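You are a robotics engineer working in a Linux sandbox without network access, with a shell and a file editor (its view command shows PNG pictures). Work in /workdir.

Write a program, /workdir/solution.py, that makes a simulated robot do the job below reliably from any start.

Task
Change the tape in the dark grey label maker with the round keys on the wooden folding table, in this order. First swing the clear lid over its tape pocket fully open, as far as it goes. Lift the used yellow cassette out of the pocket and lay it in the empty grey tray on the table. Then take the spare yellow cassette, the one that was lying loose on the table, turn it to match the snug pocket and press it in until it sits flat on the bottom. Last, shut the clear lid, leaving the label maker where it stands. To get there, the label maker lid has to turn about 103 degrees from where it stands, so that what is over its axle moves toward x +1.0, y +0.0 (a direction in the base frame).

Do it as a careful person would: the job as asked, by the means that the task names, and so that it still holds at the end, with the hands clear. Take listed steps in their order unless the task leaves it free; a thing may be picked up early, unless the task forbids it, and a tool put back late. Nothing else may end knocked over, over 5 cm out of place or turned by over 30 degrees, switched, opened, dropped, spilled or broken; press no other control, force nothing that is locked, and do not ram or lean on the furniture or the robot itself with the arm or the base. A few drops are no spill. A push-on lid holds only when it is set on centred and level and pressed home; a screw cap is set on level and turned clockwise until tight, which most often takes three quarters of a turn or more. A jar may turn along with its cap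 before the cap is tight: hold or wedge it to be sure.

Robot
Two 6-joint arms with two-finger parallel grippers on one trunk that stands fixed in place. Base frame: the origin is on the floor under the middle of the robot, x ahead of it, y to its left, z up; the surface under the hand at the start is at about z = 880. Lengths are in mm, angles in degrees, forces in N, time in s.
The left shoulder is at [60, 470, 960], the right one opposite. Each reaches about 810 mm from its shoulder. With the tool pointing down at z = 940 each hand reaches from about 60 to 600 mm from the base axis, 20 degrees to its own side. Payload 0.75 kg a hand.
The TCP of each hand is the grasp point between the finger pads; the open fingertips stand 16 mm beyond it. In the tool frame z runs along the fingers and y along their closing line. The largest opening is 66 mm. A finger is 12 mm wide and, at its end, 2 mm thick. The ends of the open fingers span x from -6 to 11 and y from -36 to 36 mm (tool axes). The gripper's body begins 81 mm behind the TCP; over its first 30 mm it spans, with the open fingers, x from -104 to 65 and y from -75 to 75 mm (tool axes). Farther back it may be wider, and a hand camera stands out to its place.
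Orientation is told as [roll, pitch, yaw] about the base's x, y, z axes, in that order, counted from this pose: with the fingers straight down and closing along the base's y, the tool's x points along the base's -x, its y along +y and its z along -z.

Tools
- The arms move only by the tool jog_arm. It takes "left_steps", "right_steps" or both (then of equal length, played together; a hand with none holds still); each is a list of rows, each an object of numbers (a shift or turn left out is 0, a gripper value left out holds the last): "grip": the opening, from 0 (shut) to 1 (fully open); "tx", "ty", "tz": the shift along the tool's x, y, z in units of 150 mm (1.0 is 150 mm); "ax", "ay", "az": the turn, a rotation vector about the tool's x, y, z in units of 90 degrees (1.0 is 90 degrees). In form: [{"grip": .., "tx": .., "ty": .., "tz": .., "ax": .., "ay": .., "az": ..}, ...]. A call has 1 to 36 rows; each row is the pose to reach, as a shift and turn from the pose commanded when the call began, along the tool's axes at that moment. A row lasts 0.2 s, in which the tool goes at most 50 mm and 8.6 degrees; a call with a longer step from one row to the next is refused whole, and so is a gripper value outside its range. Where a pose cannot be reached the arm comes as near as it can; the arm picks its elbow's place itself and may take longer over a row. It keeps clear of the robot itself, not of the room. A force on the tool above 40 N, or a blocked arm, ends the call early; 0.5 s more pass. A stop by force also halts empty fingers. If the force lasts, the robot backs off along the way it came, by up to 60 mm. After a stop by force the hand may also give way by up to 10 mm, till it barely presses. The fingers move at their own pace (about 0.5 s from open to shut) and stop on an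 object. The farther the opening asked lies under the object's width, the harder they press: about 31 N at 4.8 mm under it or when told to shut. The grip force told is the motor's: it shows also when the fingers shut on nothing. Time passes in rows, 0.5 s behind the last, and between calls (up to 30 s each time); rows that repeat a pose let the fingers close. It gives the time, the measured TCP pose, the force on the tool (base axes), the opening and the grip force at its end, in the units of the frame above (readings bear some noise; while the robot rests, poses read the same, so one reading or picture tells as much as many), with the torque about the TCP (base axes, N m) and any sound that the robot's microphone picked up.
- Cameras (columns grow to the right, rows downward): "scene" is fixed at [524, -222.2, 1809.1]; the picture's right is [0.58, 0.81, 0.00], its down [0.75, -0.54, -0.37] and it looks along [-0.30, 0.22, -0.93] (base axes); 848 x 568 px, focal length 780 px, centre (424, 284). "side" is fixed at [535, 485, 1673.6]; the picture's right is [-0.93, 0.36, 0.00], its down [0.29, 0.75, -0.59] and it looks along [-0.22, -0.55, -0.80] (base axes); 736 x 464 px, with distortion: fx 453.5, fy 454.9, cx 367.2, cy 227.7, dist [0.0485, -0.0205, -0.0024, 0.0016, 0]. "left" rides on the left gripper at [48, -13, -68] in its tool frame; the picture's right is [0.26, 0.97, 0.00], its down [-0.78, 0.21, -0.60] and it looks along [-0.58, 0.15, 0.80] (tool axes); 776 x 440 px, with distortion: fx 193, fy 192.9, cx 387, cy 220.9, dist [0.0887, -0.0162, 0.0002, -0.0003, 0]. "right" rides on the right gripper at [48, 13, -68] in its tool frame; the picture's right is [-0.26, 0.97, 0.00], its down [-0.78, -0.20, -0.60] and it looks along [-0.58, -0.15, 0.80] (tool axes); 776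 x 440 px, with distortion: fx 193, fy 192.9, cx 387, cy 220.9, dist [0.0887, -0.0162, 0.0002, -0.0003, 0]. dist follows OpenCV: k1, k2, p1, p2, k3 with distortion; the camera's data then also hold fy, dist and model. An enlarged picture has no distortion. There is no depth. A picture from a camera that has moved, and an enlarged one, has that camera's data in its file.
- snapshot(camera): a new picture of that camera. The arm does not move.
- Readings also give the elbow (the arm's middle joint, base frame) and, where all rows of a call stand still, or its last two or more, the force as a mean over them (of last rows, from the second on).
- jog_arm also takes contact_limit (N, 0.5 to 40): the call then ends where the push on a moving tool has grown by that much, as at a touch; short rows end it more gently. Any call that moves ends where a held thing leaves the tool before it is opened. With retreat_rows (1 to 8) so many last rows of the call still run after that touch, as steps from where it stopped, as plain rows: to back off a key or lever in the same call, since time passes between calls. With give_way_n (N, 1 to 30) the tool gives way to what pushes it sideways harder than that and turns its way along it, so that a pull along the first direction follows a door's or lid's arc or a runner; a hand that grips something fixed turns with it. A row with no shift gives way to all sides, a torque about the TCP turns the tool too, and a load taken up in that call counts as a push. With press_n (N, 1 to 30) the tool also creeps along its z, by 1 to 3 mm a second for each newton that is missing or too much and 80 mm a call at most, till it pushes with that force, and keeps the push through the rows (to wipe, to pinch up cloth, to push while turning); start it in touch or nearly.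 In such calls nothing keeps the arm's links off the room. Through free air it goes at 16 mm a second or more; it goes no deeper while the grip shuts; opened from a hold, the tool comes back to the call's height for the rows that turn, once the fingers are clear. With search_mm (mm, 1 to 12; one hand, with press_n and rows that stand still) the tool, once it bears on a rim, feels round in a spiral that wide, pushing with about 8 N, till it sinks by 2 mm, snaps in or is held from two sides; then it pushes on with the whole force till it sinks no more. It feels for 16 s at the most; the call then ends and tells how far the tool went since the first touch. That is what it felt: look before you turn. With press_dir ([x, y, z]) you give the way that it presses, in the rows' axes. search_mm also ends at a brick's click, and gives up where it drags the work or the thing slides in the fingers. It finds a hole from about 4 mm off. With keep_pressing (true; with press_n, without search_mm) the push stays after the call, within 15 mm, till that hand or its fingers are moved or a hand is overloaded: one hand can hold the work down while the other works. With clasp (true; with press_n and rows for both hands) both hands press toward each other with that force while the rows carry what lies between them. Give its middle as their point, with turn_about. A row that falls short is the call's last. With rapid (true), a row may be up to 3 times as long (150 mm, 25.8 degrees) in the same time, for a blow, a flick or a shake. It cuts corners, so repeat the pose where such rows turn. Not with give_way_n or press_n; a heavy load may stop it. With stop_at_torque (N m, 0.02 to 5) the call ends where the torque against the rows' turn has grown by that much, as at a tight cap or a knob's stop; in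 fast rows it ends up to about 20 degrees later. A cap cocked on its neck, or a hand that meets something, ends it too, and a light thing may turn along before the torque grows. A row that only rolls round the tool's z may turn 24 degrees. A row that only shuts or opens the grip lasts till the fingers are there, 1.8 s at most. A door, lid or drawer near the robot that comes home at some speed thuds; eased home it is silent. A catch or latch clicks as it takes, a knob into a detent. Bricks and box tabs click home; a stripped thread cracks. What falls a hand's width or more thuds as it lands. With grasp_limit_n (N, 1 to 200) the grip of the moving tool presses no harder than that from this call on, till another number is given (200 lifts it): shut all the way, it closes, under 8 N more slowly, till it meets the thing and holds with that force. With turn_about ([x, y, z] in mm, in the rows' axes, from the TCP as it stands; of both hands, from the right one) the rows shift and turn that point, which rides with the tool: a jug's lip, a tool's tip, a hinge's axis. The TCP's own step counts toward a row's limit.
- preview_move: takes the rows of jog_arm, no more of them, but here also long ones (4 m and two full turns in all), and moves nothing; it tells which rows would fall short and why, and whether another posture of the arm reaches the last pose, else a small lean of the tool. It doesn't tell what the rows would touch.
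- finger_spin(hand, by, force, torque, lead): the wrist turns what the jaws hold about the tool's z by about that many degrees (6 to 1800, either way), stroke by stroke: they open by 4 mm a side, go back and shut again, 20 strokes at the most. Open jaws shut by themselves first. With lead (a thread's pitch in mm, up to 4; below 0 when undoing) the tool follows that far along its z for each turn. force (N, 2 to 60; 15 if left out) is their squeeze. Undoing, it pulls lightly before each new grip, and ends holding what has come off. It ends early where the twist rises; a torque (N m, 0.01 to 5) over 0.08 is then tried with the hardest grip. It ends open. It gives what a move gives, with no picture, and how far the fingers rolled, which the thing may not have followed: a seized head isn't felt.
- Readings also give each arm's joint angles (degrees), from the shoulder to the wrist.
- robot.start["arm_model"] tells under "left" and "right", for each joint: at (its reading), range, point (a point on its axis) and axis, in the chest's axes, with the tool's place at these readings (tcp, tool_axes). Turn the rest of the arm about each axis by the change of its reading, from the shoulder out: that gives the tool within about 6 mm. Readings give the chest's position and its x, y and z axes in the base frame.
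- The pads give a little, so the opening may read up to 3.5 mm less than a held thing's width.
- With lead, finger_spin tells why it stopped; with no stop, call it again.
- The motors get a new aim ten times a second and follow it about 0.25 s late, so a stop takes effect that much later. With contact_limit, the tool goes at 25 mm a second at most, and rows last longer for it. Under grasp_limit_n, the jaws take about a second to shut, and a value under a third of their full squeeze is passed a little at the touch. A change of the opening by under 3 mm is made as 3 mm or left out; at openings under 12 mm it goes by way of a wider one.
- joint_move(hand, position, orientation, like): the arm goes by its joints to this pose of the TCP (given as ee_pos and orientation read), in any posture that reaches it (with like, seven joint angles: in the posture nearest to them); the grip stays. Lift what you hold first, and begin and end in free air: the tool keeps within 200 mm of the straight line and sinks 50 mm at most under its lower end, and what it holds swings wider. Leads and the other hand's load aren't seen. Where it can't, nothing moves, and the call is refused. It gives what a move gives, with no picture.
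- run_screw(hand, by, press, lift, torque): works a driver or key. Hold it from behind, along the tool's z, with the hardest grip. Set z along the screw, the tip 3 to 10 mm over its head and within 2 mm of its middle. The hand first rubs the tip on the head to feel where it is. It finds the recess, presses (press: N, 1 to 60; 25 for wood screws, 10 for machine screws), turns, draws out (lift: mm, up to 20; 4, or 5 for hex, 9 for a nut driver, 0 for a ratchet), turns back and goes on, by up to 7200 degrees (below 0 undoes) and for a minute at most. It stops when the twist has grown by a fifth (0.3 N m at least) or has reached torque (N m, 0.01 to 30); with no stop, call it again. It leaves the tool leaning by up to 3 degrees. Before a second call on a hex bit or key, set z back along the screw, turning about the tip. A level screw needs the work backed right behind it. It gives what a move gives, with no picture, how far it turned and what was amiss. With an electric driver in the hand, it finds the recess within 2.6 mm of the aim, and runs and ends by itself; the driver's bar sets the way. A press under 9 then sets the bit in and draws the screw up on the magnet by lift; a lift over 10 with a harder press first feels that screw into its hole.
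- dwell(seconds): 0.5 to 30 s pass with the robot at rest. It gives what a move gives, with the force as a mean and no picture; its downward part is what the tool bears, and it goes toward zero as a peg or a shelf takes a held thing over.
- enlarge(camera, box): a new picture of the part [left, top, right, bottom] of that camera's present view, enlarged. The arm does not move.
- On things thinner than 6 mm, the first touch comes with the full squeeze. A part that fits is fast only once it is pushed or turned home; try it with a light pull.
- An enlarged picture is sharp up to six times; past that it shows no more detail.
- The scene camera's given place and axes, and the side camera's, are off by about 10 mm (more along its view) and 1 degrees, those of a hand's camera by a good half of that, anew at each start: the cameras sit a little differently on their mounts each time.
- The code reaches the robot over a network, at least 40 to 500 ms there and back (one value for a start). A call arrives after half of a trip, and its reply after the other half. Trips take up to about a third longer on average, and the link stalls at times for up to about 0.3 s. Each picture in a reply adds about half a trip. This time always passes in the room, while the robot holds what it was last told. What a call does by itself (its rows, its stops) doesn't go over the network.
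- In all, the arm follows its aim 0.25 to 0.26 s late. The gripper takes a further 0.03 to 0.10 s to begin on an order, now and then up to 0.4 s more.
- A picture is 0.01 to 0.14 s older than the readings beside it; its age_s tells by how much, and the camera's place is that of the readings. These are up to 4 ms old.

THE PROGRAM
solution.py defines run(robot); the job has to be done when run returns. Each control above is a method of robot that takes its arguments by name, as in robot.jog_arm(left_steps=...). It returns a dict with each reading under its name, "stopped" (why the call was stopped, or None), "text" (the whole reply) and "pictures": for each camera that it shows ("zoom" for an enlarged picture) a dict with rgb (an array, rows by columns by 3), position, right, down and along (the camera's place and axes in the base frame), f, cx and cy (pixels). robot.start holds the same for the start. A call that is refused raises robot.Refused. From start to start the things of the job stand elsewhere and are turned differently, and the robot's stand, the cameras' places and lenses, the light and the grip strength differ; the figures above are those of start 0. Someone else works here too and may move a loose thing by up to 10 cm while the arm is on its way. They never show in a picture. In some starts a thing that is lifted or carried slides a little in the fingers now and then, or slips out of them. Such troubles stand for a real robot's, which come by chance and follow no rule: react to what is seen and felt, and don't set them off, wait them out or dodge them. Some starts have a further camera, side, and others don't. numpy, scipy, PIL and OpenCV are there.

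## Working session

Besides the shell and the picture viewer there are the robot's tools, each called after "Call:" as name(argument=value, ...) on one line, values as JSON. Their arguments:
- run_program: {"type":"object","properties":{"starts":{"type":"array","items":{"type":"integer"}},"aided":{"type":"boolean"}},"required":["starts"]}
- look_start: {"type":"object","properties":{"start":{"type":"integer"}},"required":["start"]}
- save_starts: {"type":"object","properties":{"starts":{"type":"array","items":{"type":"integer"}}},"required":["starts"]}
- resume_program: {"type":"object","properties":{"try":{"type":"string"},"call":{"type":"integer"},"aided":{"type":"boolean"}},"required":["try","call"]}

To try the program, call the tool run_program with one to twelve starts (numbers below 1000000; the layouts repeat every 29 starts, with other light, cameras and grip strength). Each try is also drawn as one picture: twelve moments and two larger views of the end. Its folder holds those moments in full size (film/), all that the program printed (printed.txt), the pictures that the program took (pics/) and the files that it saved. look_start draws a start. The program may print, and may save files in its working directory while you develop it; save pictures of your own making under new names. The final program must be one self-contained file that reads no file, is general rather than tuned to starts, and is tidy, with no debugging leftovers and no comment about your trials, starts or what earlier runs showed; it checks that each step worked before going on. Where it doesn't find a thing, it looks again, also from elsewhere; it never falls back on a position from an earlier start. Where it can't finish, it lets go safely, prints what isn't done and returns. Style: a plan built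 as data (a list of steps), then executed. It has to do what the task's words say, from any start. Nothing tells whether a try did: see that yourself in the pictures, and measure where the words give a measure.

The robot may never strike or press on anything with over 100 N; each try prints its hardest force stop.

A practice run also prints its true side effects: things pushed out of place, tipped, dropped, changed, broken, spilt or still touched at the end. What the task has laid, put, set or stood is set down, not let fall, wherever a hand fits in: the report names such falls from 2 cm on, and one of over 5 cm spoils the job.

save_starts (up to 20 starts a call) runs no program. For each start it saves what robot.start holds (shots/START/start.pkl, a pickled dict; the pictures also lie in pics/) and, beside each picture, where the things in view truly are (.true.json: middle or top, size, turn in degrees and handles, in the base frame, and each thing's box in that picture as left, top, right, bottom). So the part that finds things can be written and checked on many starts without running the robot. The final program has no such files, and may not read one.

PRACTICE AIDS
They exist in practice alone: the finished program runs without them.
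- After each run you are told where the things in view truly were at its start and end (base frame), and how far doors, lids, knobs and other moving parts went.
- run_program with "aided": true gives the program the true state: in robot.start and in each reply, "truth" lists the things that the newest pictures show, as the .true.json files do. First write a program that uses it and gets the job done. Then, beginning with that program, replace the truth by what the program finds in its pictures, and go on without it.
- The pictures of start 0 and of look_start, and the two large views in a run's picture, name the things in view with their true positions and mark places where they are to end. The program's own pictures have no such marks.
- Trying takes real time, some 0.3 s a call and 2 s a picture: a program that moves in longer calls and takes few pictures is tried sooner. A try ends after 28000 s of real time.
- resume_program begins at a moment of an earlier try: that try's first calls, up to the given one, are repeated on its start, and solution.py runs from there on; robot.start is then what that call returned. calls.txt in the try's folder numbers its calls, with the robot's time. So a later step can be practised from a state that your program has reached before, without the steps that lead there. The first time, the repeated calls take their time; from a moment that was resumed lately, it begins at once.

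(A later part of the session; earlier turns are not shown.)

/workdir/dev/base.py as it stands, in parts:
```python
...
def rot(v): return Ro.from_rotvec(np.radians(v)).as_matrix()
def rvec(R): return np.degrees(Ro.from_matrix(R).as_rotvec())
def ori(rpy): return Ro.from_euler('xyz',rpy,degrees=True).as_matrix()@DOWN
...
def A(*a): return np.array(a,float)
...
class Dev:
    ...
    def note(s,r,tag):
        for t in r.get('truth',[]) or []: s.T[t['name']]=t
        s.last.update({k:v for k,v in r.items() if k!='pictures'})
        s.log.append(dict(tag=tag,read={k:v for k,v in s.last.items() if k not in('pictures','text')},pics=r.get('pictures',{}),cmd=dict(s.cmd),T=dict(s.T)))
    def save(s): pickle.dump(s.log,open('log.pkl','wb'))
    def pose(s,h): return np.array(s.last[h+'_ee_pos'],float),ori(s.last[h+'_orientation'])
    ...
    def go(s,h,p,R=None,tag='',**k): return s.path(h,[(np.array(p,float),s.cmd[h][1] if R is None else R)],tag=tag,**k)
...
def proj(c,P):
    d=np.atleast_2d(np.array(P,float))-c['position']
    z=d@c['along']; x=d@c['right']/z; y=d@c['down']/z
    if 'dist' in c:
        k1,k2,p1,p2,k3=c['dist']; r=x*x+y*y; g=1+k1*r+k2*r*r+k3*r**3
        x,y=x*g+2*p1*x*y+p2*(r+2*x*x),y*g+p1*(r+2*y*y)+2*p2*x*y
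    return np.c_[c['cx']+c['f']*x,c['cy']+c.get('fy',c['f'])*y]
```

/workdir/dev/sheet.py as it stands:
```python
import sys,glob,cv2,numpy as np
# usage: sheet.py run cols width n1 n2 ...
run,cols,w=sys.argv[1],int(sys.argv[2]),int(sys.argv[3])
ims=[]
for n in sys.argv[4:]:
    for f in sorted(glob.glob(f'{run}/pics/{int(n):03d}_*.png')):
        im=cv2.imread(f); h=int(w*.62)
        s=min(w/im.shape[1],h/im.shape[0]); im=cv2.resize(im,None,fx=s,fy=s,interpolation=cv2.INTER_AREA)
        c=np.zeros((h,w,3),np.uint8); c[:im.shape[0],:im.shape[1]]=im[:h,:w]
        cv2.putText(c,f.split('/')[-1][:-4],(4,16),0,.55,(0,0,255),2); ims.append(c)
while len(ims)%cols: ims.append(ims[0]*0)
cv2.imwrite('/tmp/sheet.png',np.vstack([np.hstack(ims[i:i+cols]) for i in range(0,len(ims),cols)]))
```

View /tmp/sheet.png

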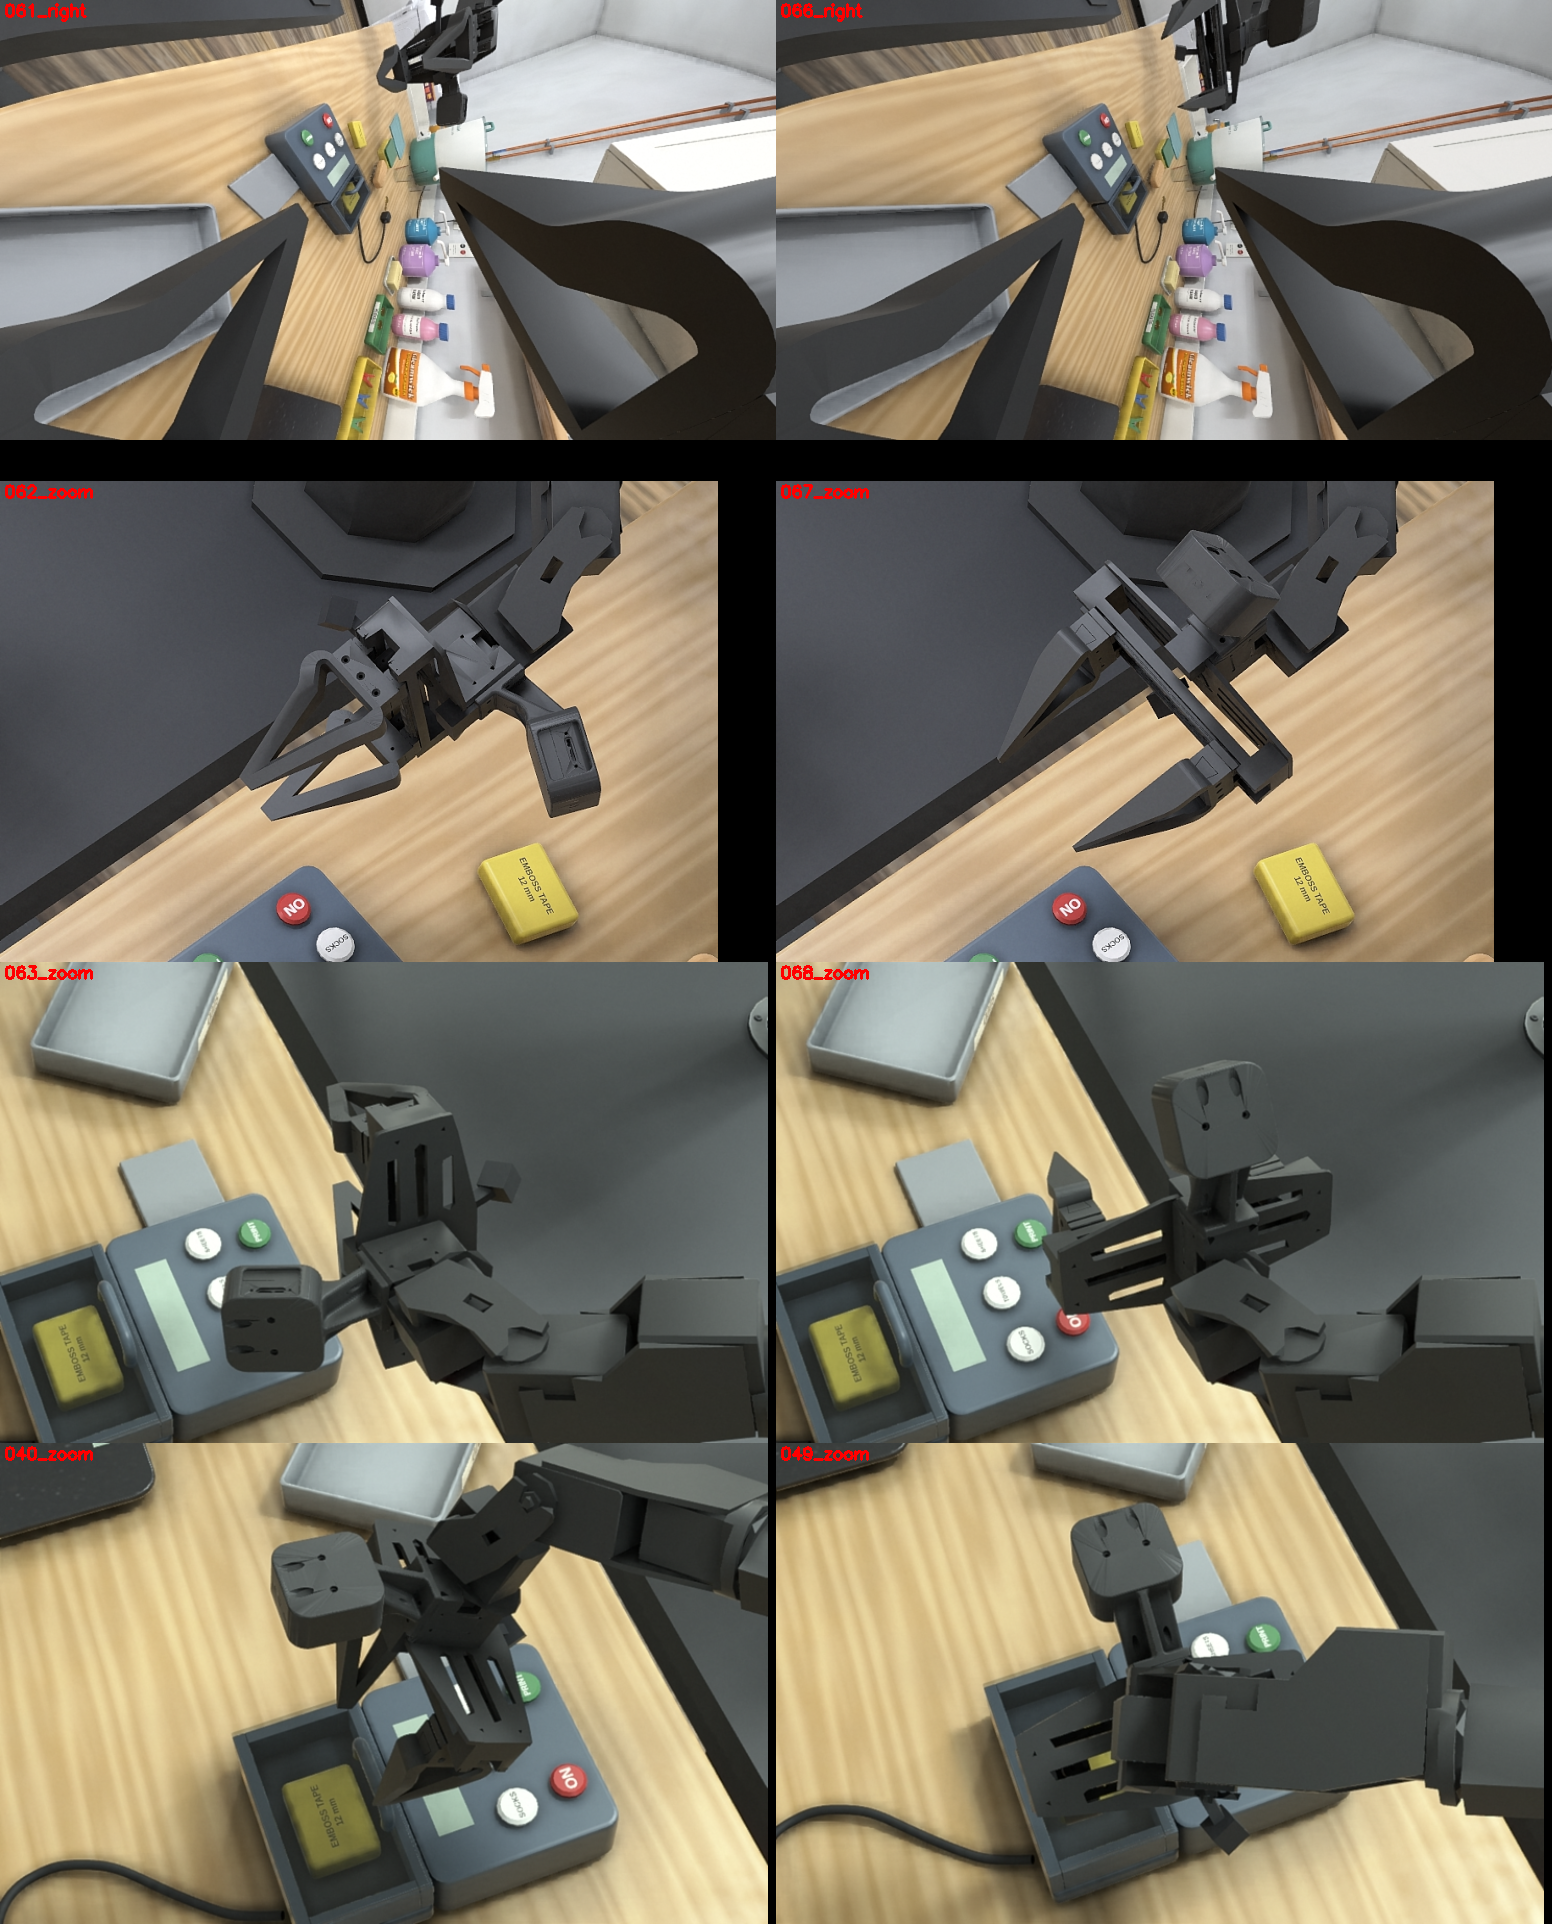

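```bash
cd /workdir/dev
cat > m1.py <<'E'
from base import *
import sys
L=pickle.load(open('../runs/003_start0/log.pkl','rb'))
def pic(i): return list(L[i]['pics'].values())[0]
K=np.array([[-103,-40,46],[-103,0,46],[-103,40,46],[-138,35,46],[-138,-35,46.]])
def rect(c,z,B=A(460,100,880),x=(-170,60),y=(-160,90),s=4):
    X,Y=np.meshgrid(np.arange(x[0],x[1],1/s),np.arange(y[0],y[1],1/s))
    uv=proj(c,np.c_[X.ravel(),Y.ravel(),np.full(X.size,z)]+B).astype(np.float32)
    return cv2.remap(c['rgb'],uv[:,0].reshape(X.shape),uv[:,1].reshape(X.shape),cv2.INTER_LINEAR)
if __name__=='__main__':
    ims=[]
    for i in (3,4):
        im=rect(pic(i),40)
        for x in range(-160,60,20): cv2.line(im,((x+170)*4,0),((x+170)*4,12),(255,0,0)); cv2.putText(im,str(x),((x+170)*4-12,26),0,.4,(255,0,0))
        for y in range(-140,90,20): cv2.line(im,(0,(y+160)*4),(12,(y+160)*4),(255,0,0)); cv2.putText(im,str(y),(14,(y+160)*4+4),0,.4,(255,0,0))
        ims.append(im)
    cv2.imwrite('/tmp/a.png',np.hstack(ims)[...,::-1])
E
python3 m1.py
```

```text
(no output)
```

View /tmp/a.png

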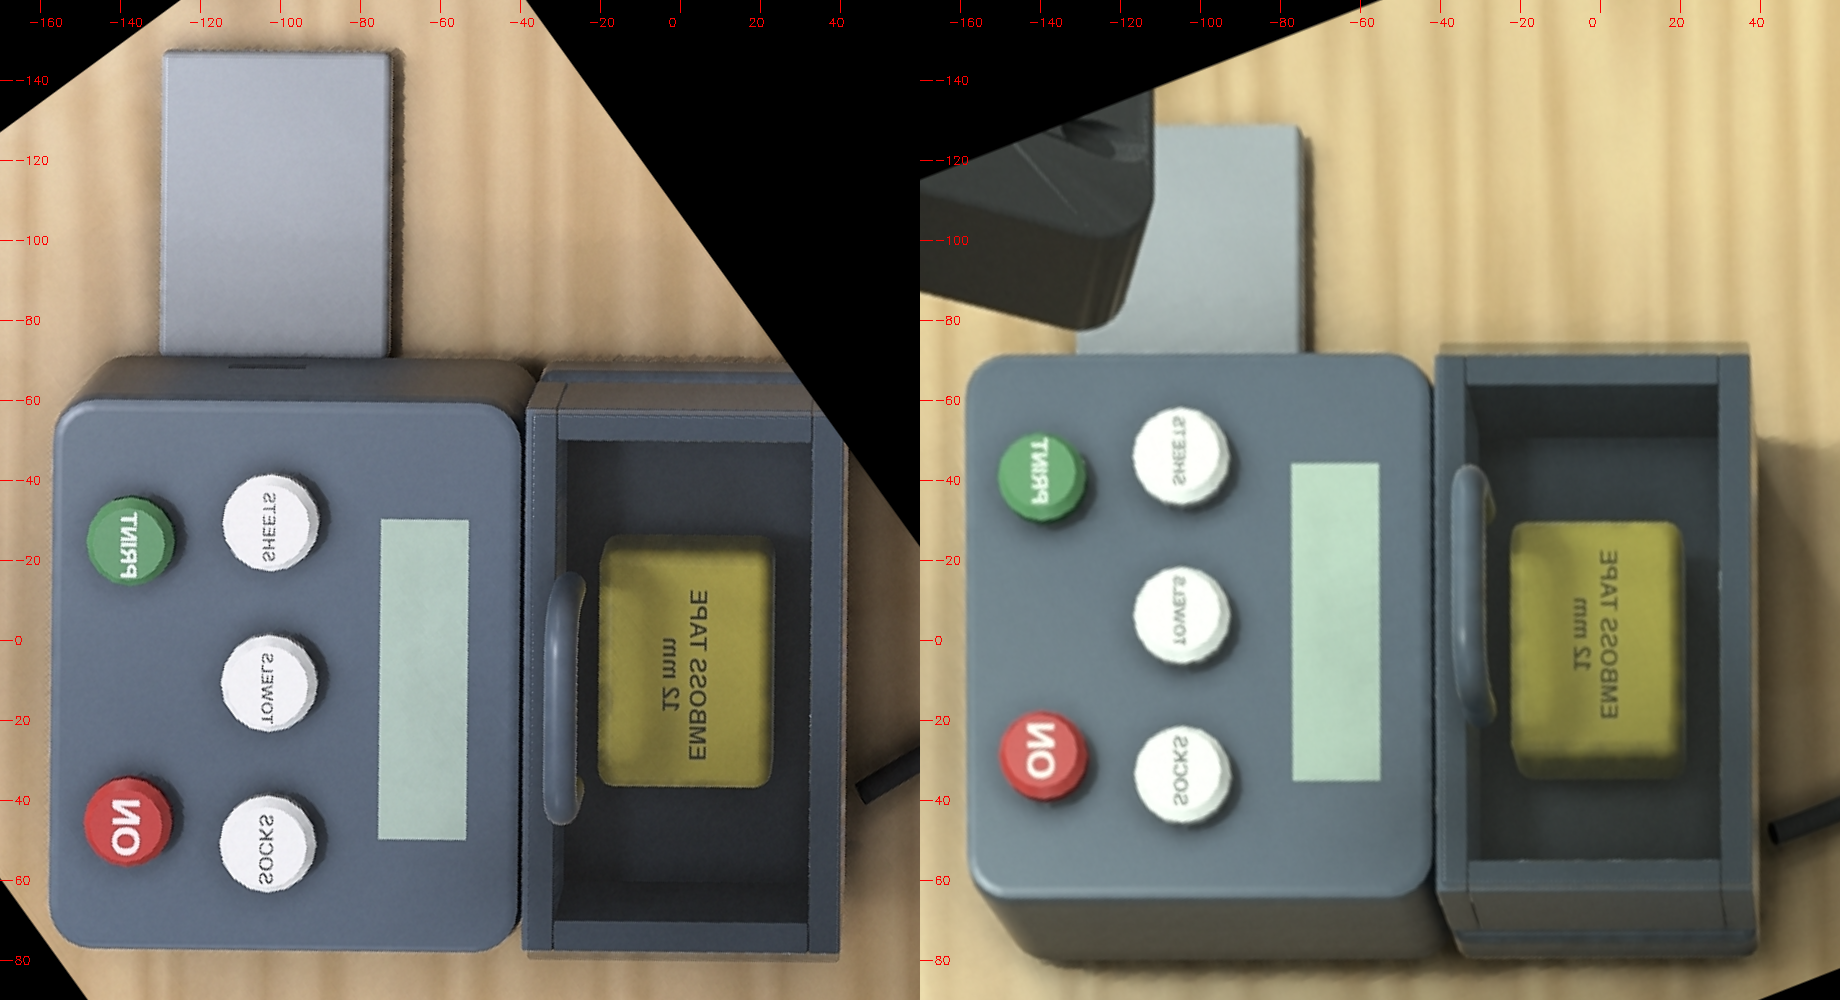

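```bash
cd /workdir/dev; cat > e2.py <<'E'
def run(robot):
    d=Dev(robot)
    h='left'
    def watch(tag,n=4):
        out=[]
        for i in range(n+1):
            p,R=d.pose(h); c=d.cmd[h]
            out.append(f"{(p-c[0])}")
            if i<n: d.note(robot.dwell(seconds=0.5),'dw')
        print(f"{tag:10s}",' '.join(out),rvec(R@c[1].T),np.array(d.last[h+'_ft_force']),d.last[h+'_joint angles'][3])
    def mv(dp,R=None,n=3,**k):
        r=d.go(h,d.cmd[h][0]+dp,R,quiet=True,**k); watch(str(dp)+str(k)+(r['stopped'] or ''),n)
    d.go('right',[250,-250,1100],ori([0,0,0]),'park')
    d.go(h,[400,100,1050],ori([0,-30,0]),quiet=True); watch('a',6)
    mv([0,0,-30]); mv([0,0,30]); mv([0,0,-30],step=5); mv([0,0,30],step=5)
    mv([0,0,-30],step=2); 
    for i in range(3): mv([0,0,-3],n=1)
    for i in range(4): mv([0,0,3],n=1)
    for i in range(3): mv([0,2,0],n=1)
    for i in range(3): mv([0,-2,0],n=1)
    for i in range(2): mv([2,0,0],n=1)
    for i in range(2): mv([-2,0,0],n=1)
    mv([0,0,-10],hold=10); mv([0,0,0],hold=10); mv([0,0,10],hold=20);
    d.go(h,[480,0,1000],ori([0,-40,0]),quiet=True); watch('far',4)
    mv([10,0,0],step=5); mv([10,0,0],step=5); mv([10,0,0],step=5);mv([-10,0,10],step=5); mv([10,0,-10],step=5,contact_limit=10)
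    d.save()
E
cat base.py e2.py > ../solution.py
```

```text
(no output)
```

Call:
run_program(starts=[0])

```text
start 0: the program ran to its end; ended at 145 s after 99 calls; force stops 0; side effects: none; picture: runs/004_start0/film.png
truly, at the start (base frame, mm): label maker lid middle [458.0, 100.0, 925.0], turned to -0.0 degrees (shut 0.0, open 105.0); label tape cassette middle [460.0, 100.0, 905.0], turned -90.0 degrees; odds and ends tray middle [311.0, -193.0, 895.0], turned -128.0 degrees; spare tape cassette middle [398.0, 282.0, 889.0], turned -17.0 degrees; label maker tape bay top [460.0, 100.0, 896.0], turned -90.0 degrees; label maker power key middle [322.0, 135.0, 923.0], slid to -0.0 (shut 0.0, open 4.0); label maker socks key middle [357.0, 140.0, 923.0], slid to -0.0 (shut 0.0, open 4.0); label maker towels key middle [357.0, 100.0, 923.0], slid to -0.0 (shut 0.0, open 4.0); label maker print key middle [322.0, 65.0, 923.0], slid to -0.0 (shut 0.0, open 4.0); label maker sheets key middle [357.0, 60.0, 923.0], slid to -0.0 (shut 0.0, open 4.0); label maker middle [400.0, 60.0, 900.0], turned -90.0 degrees; stain brush middle [520.0, 290.0, 897.0], turned -80.0 degrees; label maker cord middle [610.0, 112.0, 890.0]; sponge middle [520.0, 420.0, 896.0]; label maker plug middle [640.0, 225.0, 894.0], turned 0.0 degrees; brass door key middle [635.0, 295.0, 881.0], turned -70.0 degrees
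truly, at the end (base frame, mm): label maker lid middle [458.0, 100.0, 925.0], turned to -0.0 degrees (shut 0.0, open 105.0); label tape cassette middle [460.0, 100.0, 905.0], turned -90.0 degrees; odds and ends tray middle [311.0, -193.0, 895.0], turned -128.0 degrees; spare tape cassette middle [398.0, 282.0, 889.0], turned -17.0 degrees; label maker tape bay top [460.0, 100.0, 896.0], turned -90.0 degrees; label maker sheets key middle [357.0, 60.0, 923.0], slid to -0.0 (shut 0.0, open 4.0); label maker middle [400.0, 60.0, 900.0], turned -90.0 degrees; label maker cord middle [610.0, 112.0, 890.0]; label maker towels key middle [357.0, 100.0, 923.0], slid to -0.0 (shut 0.0, open 4.0); label maker print key middle [322.0, 65.0, 923.0], slid to -0.0 (shut 0.0, open 4.0); label maker socks key middle [357.0, 140.0, 923.0], slid to -0.0 (shut 0.0, open 4.0); label maker power key middle [322.0, 135.0, 923.0], slid to -0.0 (shut 0.0, open 4.0); label maker plug middle [640.0, 225.0, 894.0], turned 0.0 degrees; yellow dishcloth middle [343.0, -402.0, 881.0], its own corners [[249.0, -308.0, 881.0], [236.0, -476.0, 881.0], [432.0, -492.0, 883.0], [446.0, -325.0, 881.0]], 100% lying open; coat button middle [775.0, -65.0, 886.0], turned -81.0 degrees; stain brush middle [520.0, 290.0, 897.0], turned -80.0 degrees
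truly, parts that move: label maker lid turns from 0 (shut) to 105 (open) degrees: -0 at the start, -0 to -0 on the way, -0 at the end; label maker power key slides from 0 (shut) to 4 (open) mm: -0 at the start, -0 to -0 on the way, -0 at the end; label maker socks key slides from 0 (shut) to 4 (open) mm: -0 at the start, -0 to -0 on the way, -0 at the end; label maker towels key slides from 0 (shut) to 4 (open) mm: -0 at the start, -0 to -0 on the way, -0 at the end; label maker print key slides from 0 (shut) to 4 (open) mm: -0 at the start, -0 to -0 on the way, -0 at the end; label maker sheets key slides from 0 (shut) to 4 (open) mm: -0 at the start, -0 to -0 on the way, -0 at the end; kitchen scale tare button slides from 0 (shut) to 2 (open) mm: -0 at the start, -0 to -0 on the way, -0 at the end
, 3]{} [-0.6  0.8  1.4] [-0.6  0.8  1.4] [-0.3  0.1 -0. ] [-2.5  5.  -1.4] 81.6
[0, 0, 3]{} [-1.3  2.2 -2. ] [-1.2  1.9 -1.5] [0.1 0.2 0. ] [-6.5 12.8 -4.8] 81.5
[0, 0, 3]{} [-1.1  1.9 -2.5] [-0.8  1.5 -1.6] [0.1 0.2 0. ] [-8.6 12.5 -6.8] 80.9
[0, 0, 3]{} [-1.   1.5 -2. ] [-0.9  1.3 -1.6] [0.2 0.2 0.1] [-6.1 12.4 -6.3] 80.3
[0, 2, 0]{} [-0.8 -0.6 -1.5] [-0.8 -0.5 -1.6] [0.2 0.2 0.1] [ 2.6 -5.7  2.6] 80.3
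[0, 2, 0]{} [-0.3 -2.1 -1.8] [ 0.2 -1.1 -2.7] [0.3 0.3 0. ] [ 4.1 -8.7  3.4] 80.6
[0, 2, 0]{} [ 0.2 -2.6 -4.2] [ 0.2 -2.  -5. ] [0.4 0.4 0. ] [  7.2 -12.5   4.5] 81.0
[0, -2, 0]{} [ 0.1  0.1 -5.1] [ 0.1  0.1 -5. ] [0.4 0.4 0. ] [ 2.9 -4.3 -0.6] 81.0
[0, -2, 0]{} [ 0.1  1.8 -4.4] [ 0.3  1.6 -3.7] [0.3 0.4 0.1] [-7.6 10.5 -6.8] 80.8
[0, -2, 0]{} [ 0.3  2.1 -0.8] [ 0.4  1.9 -0.5] [0.1 0.2 0.1] [-7.  10.2 -5.4] 80.2
[2, 0, 0]{} [-1.6  1.5  0.1] [-1.4  1.3  0.5] [-0.   0.1  0. ] [-8.5 12.7 -6.2] 80.0
[2, 0, 0]{} [-1.9  1.1  1.9] [-1.7  1.   2.2] [-0.2  0.  -0.1] [-10.4  14.2  -5.8] 79.7
[-2, 0, 0]{} [0.4 0.8 2.4] [0.4 0.8 2.3] [-0.2  0.  -0.1] [-1.4  5.5  0.4] 79.6
[-2, 0, 0]{} [2.3 0.7 2.2] [2.2 0.7 2. ] [-0.2 -0.  -0. ] [ 0.9 -0.4  3.2] 79.6
[0, 0, -10]{'hold': 10} [0.8 0.1 5.5] [0.6 0.1 5.1] [0.4 0.2 4.6] [0.3 0.2 4.3] [-0.3 -0.  -0. ] [ 0.9 -1.4  4.5] 81.0
[0, 0, 0]{'hold': 10} [0.3 0.4 3.7] [0.2 0.4 3.5] [0.2 0.4 3.2] [0.  0.1 2.8] [-0.2  0.1  0. ] [-0.6  0.5  2. ] 81.1
[0, 0, 10]{'hold': 20} [ 0.   0.7 -2. ] [ 0.1  0.6 -1.7] [ 0.1  0.5 -1.3] [ 0.2  0.4 -1.2] [0.1 0.2 0.1] [-4.1  5.1 -3.2] 79.9
far        [ 0.8 -0.4 -0.5] [ 0.9 -0.8 -0.5] [ 0.9 -0.9 -0.6] [ 0.8 -1.1 -0.7] [ 0.8 -1.2 -0.8] [-0.   0.1  0.1] [-3.8  7.5 -0.4] 39.9
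[10, 0, 0]{'step': 5} [-1.2 -0.8  1.8] [-1.1 -0.9  1.9] [-0.9 -0.9  1.9] [-0.8 -0.9  1.9] [-0.1 -0.1 -0.3] [-11.5  17.9  -3.5] 36.7
[10, 0, 0]{'step': 5} [-0.5 -0.6  1.9] [-0.3 -0.7  2.3] [-0.2 -0.8  2.4] [ 0.1 -0.6  2.4] [-0.2 -0.1 -0.2] [-14.9  22.9  -5.9] 31.4
[10, 0, 0]{'step': 5} [-1.1 -0.2  2. ] [-0.9 -0.3  2.3] [-0.8 -0.3  2.3] [-0.7 -0.3  2.3] [-0.1 -0.1 -0.2] [-12.   18.4  -3.6] 25.2
[-10, 0, 10]{'step': 5} [  2.9  -2.1 -15.5] [  2.7  -2.  -15.4] [  2.5  -2.  -15.4] [  2.3  -1.5 -16.6] [ 1.2  0.9 -0.2] [ 17.7 -24.5   5.4] 26.4
[10, 0, -10]{'step': 5, 'contact_limit': 10}stopped in row 3 (left hand): the force on the tool changed by as much as was asked; the commanded pose now lies on the row's line, as far along as the tool got [0. 0. 0.] [-0.1  0.  -0.5] [-0.6  0.5 -0.6] [-0.7  0.5 -0.8] [0.2 0.1 0.1] [-2.8  3.1 -0.9] 25.8
```

```bash
cd /workdir; head -11 runs/004_start0/printed.txt; head -30 runs/004_start0/calls.txt | tr '\n' ';'
```

```text
park    r p[ 249.2 -248.1 1098. ] o[-0.2  0.2 -0.1] e[-0.8  1.9 -2. ] [-0.2  0.2 -0.1] F[6.5 9.7 7.9] w65.9 el96.1  
a          [-2.9  3.2  1.9] [-2.   1.8  1.8] [-1.9  1.5  2. ] [-1.8  1.3  2. ] [-1.6  1.2  2.3] [-1.5  1.   2.3] [-1.4  0.9  2.3] [-0.3  0.2 -0.1] [-5.   6.2 -1.3] 75.5
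[0, 0, -30]{} [-1.1  0.9  7.5] [-1.3  1.2  5.3] [-1.5  1.4  4.5] [-1.5  1.5  4.1] [-0.5 -0.1 -0.1] [-0.1 -1.5  5.1] 80.8
[0, 0, 30]{} [-1.7  2.6 -4.6] [-1.7  2.9 -3.7] [-1.7  2.6 -3.2] [-1.7  2.3 -3. ] [0.2 0.3 0.1] [-4.8  8.3 -5.3] 76.2
[0, 0, -30]{'step': 5} [-0.4 -0.8  7.5] [-0.4 -0.7  7.2] [-0.4 -0.6  6.7] [-0.4 -0.5  6. ] [-0.6 -0.1 -0.2] [ 0.4 -0.4  4.9] 79.9
[0, 0, 30]{'step': 5} [-0.7  1.2 -2.6] [-0.4  0.6 -2.1] [-0.3  0.5 -1.7] [-0.3  0.4 -1.2] [ 0.1  0.2 -0.1] [-4.8  7.8 -4.4] 75.5
[0, 0, -30]{'step': 2} [-0.3 -0.5  5.7] [-0.3 -0.2  5.2] [-0.4 -0.1  4.8] [-0.6 -0.1  4.3] [-0.3 -0.  -0.1] [ 2.3 -2.4  4.5] 80.0
[0, 0, -3]{} [ 0.  -0.7  6.2] [-0.3 -0.4  5.3] [-0.4 -0.  -0.1] [ 2.  -4.7  7. ] 80.4
[0, 0, -3]{} [ 0.2 -0.8  7. ] [-0.4 -0.2  5.8] [-0.5 -0.  -0.1] [ 2.6 -4.9  6.6] 80.8
[0, 0, -3]{} [-0.6  0.3  5.1] [-0.7  0.5  4.6] [-0.3 -0.  -0.1] [ 3.2 -4.4  6.2] 81.6
[0, 0, 3]{} [-0.6  0.8  1.4] [-0.6  0.8  1.4] [-0.3  0.1 -0. ] [-2.5  5.  -1.4] 81.6
1 2.4 s jog_arm;2 4.5 s jog_arm;3 5.9 s dwell;4 7.3 s dwell;5 8.7 s dwell;6 10.1 s dwell;7 11.4 s dwell;8 12.8 s dwell;9 13.9 s jog_arm;10 15.2 s dwell;11 16.6 s dwell;12 18.0 s dwell;13 19.1 s jog_arm;14 20.4 s dwell;15 22.0 s dwell;16 23.4 s dwell;17 25.4 s jog_arm;18 26.8 s dwell;19 28.2 s dwell;20 29.6 s dwell;21 31.6 s jog_arm;22 33.0 s dwell;23 34.3 s dwell;24 35.7 s dwell;25 39.6 s jog_arm;26 41.0 s dwell;27 42.4 s dwell;28 43.8 s dwell;29 45.0 s jog_arm;30 46.4 s dwell;
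```

```bash
cd /workdir/dev; cat > kin.py <<'E'
from base import *
from scipy.optimize import least_squares
JI=[0,1,3,4,5,6]
class Kin:
    def __init__(s,start,h):
        m=start['arm_model'][h]; s.at=np.array(m['at'])[JI]; s.pt=np.array(m['point'])[JI]+A(0,0,960); s.ax=np.array(m['axis'])[JI]
        s.ax/=np.linalg.norm(s.ax,axis=1)[:,None]
        s.tcp=np.array(m['tcp'])+A(0,0,960); s.R=Ro.from_matrix(np.array(m['tool_axes']).T).as_matrix()
    def fk(s,q):
        R=np.eye(3);t=np.zeros(3);ax=[];pt=[]
        for i in range(6):
            ax.append(R@s.ax[i]);pt.append(R@s.pt[i]+t)
            Q=rot(s.ax[i]*(q[i]-s.at[i])); t=t+R@(s.pt[i]-Q@s.pt[i]); R=R@Q
        p=R@s.tcp+t
        J=np.array([np.r_[np.cross(a,p-o),a] for a,o in zip(ax,pt)]).T
        return p,R@s.R,J
    def ik(s,p,R,q):
        q=np.array(q,float)
        for i in range(30):
            a,b,J=s.fk(q); e=np.r_[p-a,np.radians(rvec(R@b.T))]
            q+=np.degrees(np.linalg.solve(J,e))
        return q
if __name__=='__main__':
    L=pickle.load(open('../runs/004_start0/log.pkl','rb')); K=Kin(L[0]['read'],'left')
    np.set_printoptions(precision=2,formatter={'float':lambda x:f'{x:6.2f}'})
    qc0=None
    for l in L[2:]:
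        r=l['read']; q=np.array(r['left_joint angles'])[JI]
        qm=K.ik(np.array(r['left_ee_pos']),ori(r['left_orientation']),q); qc=K.ik(*l['cmd']['left'],q)
        tau=K.fk(qm)[2].T@np.r_[np.array(r['left_ft_force'])/1000,r['left_moment']]
        if l['tag']!='dw': print(r['clock'],'dq',qc-(qc if qc0 is None else qc0),'e',qm-qc,'tau',tau)
        elif r['clock']<24: print(' '*51,'e',qm-qc,'tau',tau)
        qc0=qc
E
python3 kin.py
```

```text
4.5 dq [  0.00   0.00   0.00   0.00   0.00   0.00] e [ -0.10  -0.67   0.42   0.58   0.51  -0.10] tau [ -2.11   1.83   6.04   0.56   4.28   0.02]
                                                    e [ -0.07  -0.60   0.44   0.44   0.04  -0.17] tau [ -1.10   0.24   3.15   0.36   2.69   0.08]
                                                    e [ -0.06  -0.54   0.31   0.45   0.10  -0.19] tau [ -1.17   0.36   2.90   0.22   2.43   0.04]
                                                    e [ -0.06  -0.49   0.24   0.45   0.13  -0.20] tau [ -1.22   0.23   2.67   0.18   2.28   0.03]
                                                    e [ -0.04  -0.49   0.21   0.36   0.11  -0.17] tau [ -0.94   0.47   2.71   0.31   2.16   0.08]
                                                    e [ -0.06  -0.50   0.23   0.41   0.01  -0.20] tau [ -0.60  -0.31   1.96   0.26   1.90   0.05]
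                                                    e [ -0.06  -0.47   0.19   0.41   0.02  -0.21] tau [ -0.39   0.10   2.08   0.39   1.80   0.08]
13.9 dq [ -0.00   0.46   5.07  -0.88  -4.95   2.61] e [ -0.05  -0.91  -0.03   0.32   0.10  -0.21] tau [  0.08  -3.61  -3.19  -0.65  -0.59  -0.04]
                                                    e [ -0.05  -0.82   0.22   0.28  -0.03  -0.14] tau [  0.34  -2.79  -2.76  -0.46  -0.64  -0.01]
                                                    e [ -0.03  -0.82   0.38   0.23  -0.11  -0.12] tau [  0.12  -2.86  -2.53  -0.45  -0.45   0.02]
                                                    e [ -0.03  -0.83   0.47   0.21  -0.19  -0.09] tau [  0.42  -2.17  -1.79  -0.21  -0.20   0.01]
19.1 dq [  0.00  -0.46  -5.07   0.88   4.95  -2.61] e [ -0.01  -0.30   1.22  -0.02  -0.38   0.29] tau [ -1.26   2.69   5.44   0.65   2.93   0.03]
                                                    e [ -0.06  -0.42   1.22   0.05  -0.38   0.18] tau [ -1.16   2.48   4.93   0.59   2.55   0.01]
                                                    e [ -0.02  -0.34   1.01   0.04  -0.21   0.25] tau [ -1.22   1.91   3.93   0.32   2.10  -0.03]
                                                    e [ -0.03  -0.35   0.99   0.10  -0.27   0.21] tau [ -0.99   1.51   3.38   0.34   1.84   0.06]
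25.4 dq [ -0.00   0.46   5.07  -0.88  -4.95   2.61] e [ -0.02  -0.58  -0.52   0.37   0.21  -0.35] tau [ -0.24  -3.30  -2.79  -0.63  -0.39  -0.00]
31.6 dq [  0.00  -0.46  -5.07   0.88   4.95  -2.61] e [ -0.06  -0.05   0.47   0.13  -0.08  -0.09] tau [ -1.36   2.31   5.50   0.55   3.15   0.01]
39.6 dq [ -0.00   0.46   5.07  -0.88  -4.95   2.61] e [ -0.02  -0.40  -0.47   0.30   0.27  -0.32] tau [  0.00  -2.80  -3.42  -0.62  -1.12   0.04]
45.0 dq [ -0.00   0.08   0.46  -0.10  -0.48   0.26] e [ -0.04  -0.36  -0.63   0.33   0.37  -0.40] tau [  0.33  -2.30  -3.23  -0.48  -1.20   0.04]
47.5 dq [ -0.00   0.08   0.46  -0.10  -0.48   0.27] e [ -0.08  -0.41  -0.71   0.42   0.38  -0.53] tau [  0.07  -2.69  -3.10  -0.56  -0.91   0.01]
49.9 dq [ -0.00   0.09   0.45  -0.11  -0.48   0.27] e [ -0.05  -0.49  -0.25   0.35   0.28  -0.32] tau [  0.52  -2.53  -3.35  -0.48  -1.15   0.01]
52.3 dq [  0.00  -0.09  -0.45   0.11   0.48  -0.27] e [ -0.09  -0.35   0.22   0.26  -0.10  -0.15] tau [ -0.55   0.15   1.80   0.24   1.10   0.06]
54.8 dq [  0.00  -0.08  -0.46   0.10   0.48  -0.27] e [ -0.06  -0.25   0.66   0.14  -0.08   0.06] tau [ -1.30   2.35   5.64   0.70   3.03  -0.00]
57.3 dq [  0.00  -0.08  -0.46   0.10   0.48  -0.26] e [ -0.03  -0.20   0.71   0.01  -0.20   0.18] tau [ -1.28   1.83   5.36   0.59   3.09  -0.00]
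59.8 dq [  0.00  -0.07  -0.47   0.10   0.48  -0.26] e [ -0.01  -0.14   0.52   0.03  -0.08   0.14] tau [ -1.54   1.83   5.19   0.52   3.02   0.03]
62.2 dq [ -0.14  -0.33   0.49   0.01  -0.21  -0.06] e [  0.11   0.22  -0.11   0.05   0.22   0.13] tau [  0.70  -0.88  -2.39  -0.32  -1.34  -0.02]
64.7 dq [ -0.14  -0.33   0.49   0.01  -0.20  -0.06] e [  0.17   0.53  -0.51   0.05   0.32   0.14] tau [  1.52  -1.37  -4.14  -0.40  -2.35   0.02]
67.3 dq [ -0.14  -0.33   0.49   0.01  -0.20  -0.06] e [  0.12   0.87  -0.61   0.14   0.31   0.07] tau [  1.51  -1.23  -4.61  -0.47  -2.78   0.02]
69.9 dq [  0.14   0.33  -0.49  -0.01   0.20   0.06] e [ -0.05   0.47   0.16   0.09  -0.05   0.01] tau [  0.57   0.34  -1.23  -0.05  -1.11   0.02]
72.5 dq [  0.14   0.33  -0.49  -0.01   0.20   0.06] e [ -0.18   0.14   0.51   0.14  -0.17  -0.03] tau [ -1.69   2.85   5.63   0.56   2.86  -0.01]
74.9 dq [  0.14   0.33  -0.49  -0.01   0.21   0.06] e [ -0.22  -0.18   0.36   0.17  -0.08  -0.18] tau [ -1.94   2.43   5.97   0.53   3.38   0.00]
77.3 dq [ -0.22   0.22  -0.32   0.07  -0.00  -0.26] e [  0.02  -0.43   0.58   0.09  -0.13  -0.04] tau [ -1.36   2.12   5.93   0.66   3.50  -0.03]
79.9 dq [ -0.22   0.22  -0.33   0.07  -0.00  -0.26] e [  0.08  -0.55   0.45   0.10  -0.06  -0.01] tau [ -1.46   1.79   6.15   0.66   3.79  -0.00]
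82.3 dq [  0.22  -0.22   0.33  -0.07   0.00   0.26] e [ -0.15  -0.26  -0.08   0.19   0.05  -0.34] tau [ -0.76  -0.12   1.47   0.03   1.09  -0.03]
84.7 dq [  0.22  -0.22   0.32  -0.07   0.00   0.26] e [ -0.36  -0.06  -0.33   0.28  -0.03  -0.49] tau [  0.04  -1.60  -0.94  -0.24  -0.07  -0.05]
89.2 dq [ -0.00   0.26   1.54  -0.34  -1.61   0.88] e [ -0.18  -0.28  -0.64   0.38   0.43  -0.43] tau [  0.35  -2.46  -2.66  -0.39  -0.72   0.00]
96.3 dq [  0.00   0.00   0.00   0.00   0.00   0.00] e [ -0.16  -0.25  -0.37   0.37   0.30  -0.45] tau [ -0.29  -1.61  -1.07  -0.31   0.07   0.01]
105.5 dq [  0.00  -0.26  -1.54   0.34   1.61  -0.88] e [ -0.07   0.10   0.16   0.07  -0.00   0.03] tau [ -0.86   1.98   3.91   0.46   1.95   0.00]
111.7 dq [  1.17  28.25 -39.16  -7.85   5.42  -1.77] e [ -0.05   0.44  -0.77   0.12   0.36  -0.02] tau [ -1.56  -0.06   1.63  -0.04   2.24   0.08]
118.4 dq [ -0.87   2.16  -4.01   0.58   1.04  -1.83] e [  0.13  -0.22   0.11  -0.02  -0.05  -0.18] tau [ -2.42   3.01   6.17   0.52   6.03   0.01]
123.8 dq [ -0.85   2.59  -4.89   0.62   1.44  -2.05] e [  0.06  -0.12  -0.09   0.03  -0.00  -0.30] tau [ -3.15   3.90   6.92   0.41   7.02  -0.01]
129.1 dq [ -0.84   3.47  -6.67   0.69   2.23  -2.50] e [  0.06  -0.45   0.48   0.08  -0.15  -0.18] tau [ -3.38   3.34   5.74   0.04   6.52   0.00]
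134.7 dq [  0.84  -2.46   2.80  -0.34   0.16   0.89] e [ -0.21   2.22  -1.59   0.39   0.22  -0.76] tau [  2.68  -1.40  -3.84   0.21  -5.15  -0.00]
140.3 dq [ -0.84   2.46  -2.80   0.34  -0.16  -0.89] e [  0.54  -0.18   0.42   0.14   0.80  -0.10] tau [  1.64  -3.09  -3.35  -0.33  -3.03   0.01]
```

```bash
cd /workdir/dev; cat > e3.py <<'E'
def run(robot):
    d=Dev(robot)
    d.go('right',[250,-250,1100],ori([0,0,0]),'park',quiet=True)
    for h,P in(('left',[(330,200,1060),(470,40,1010)]),('right',[(470,-40,1010)])):
        K=Kin(robot.start,h)
        if h=='right': d.go('left',[250,250,1100],ori([0,0,0]),quiet=True)
        for p in P:
            d.go(h,np.array(p)+[0,0,20],ori([0,-30,0]),quiet=True); d.go(h,p,quiet=True)
            q0=K.ik(*d.cmd[h],np.array(d.last[h+'_joint angles'])[JI])
            for a in [-1,-2,-3,-4,-5,-4.5,-4,-3.5,-3,-2,-1,0,-.5,-1,-1.5,-2,-3,-4]:
                q=q0+a*np.array([.5,1,1,1,1,1]); pp,R,_=K.fk(q)
                r=d.go(h,pp,R,quiet=True,tag='id')
                qm=K.ik(*d.pose(h),q)
                print(h[0],a,np.round(qm-q,2).tolist(),r['stopped'] or '')
E
(cat base.py; sed -n '2,/^if __name__/p' kin.py | head -n -1; cat e3.py) > ../solution.py
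```

```text
(no output)
```

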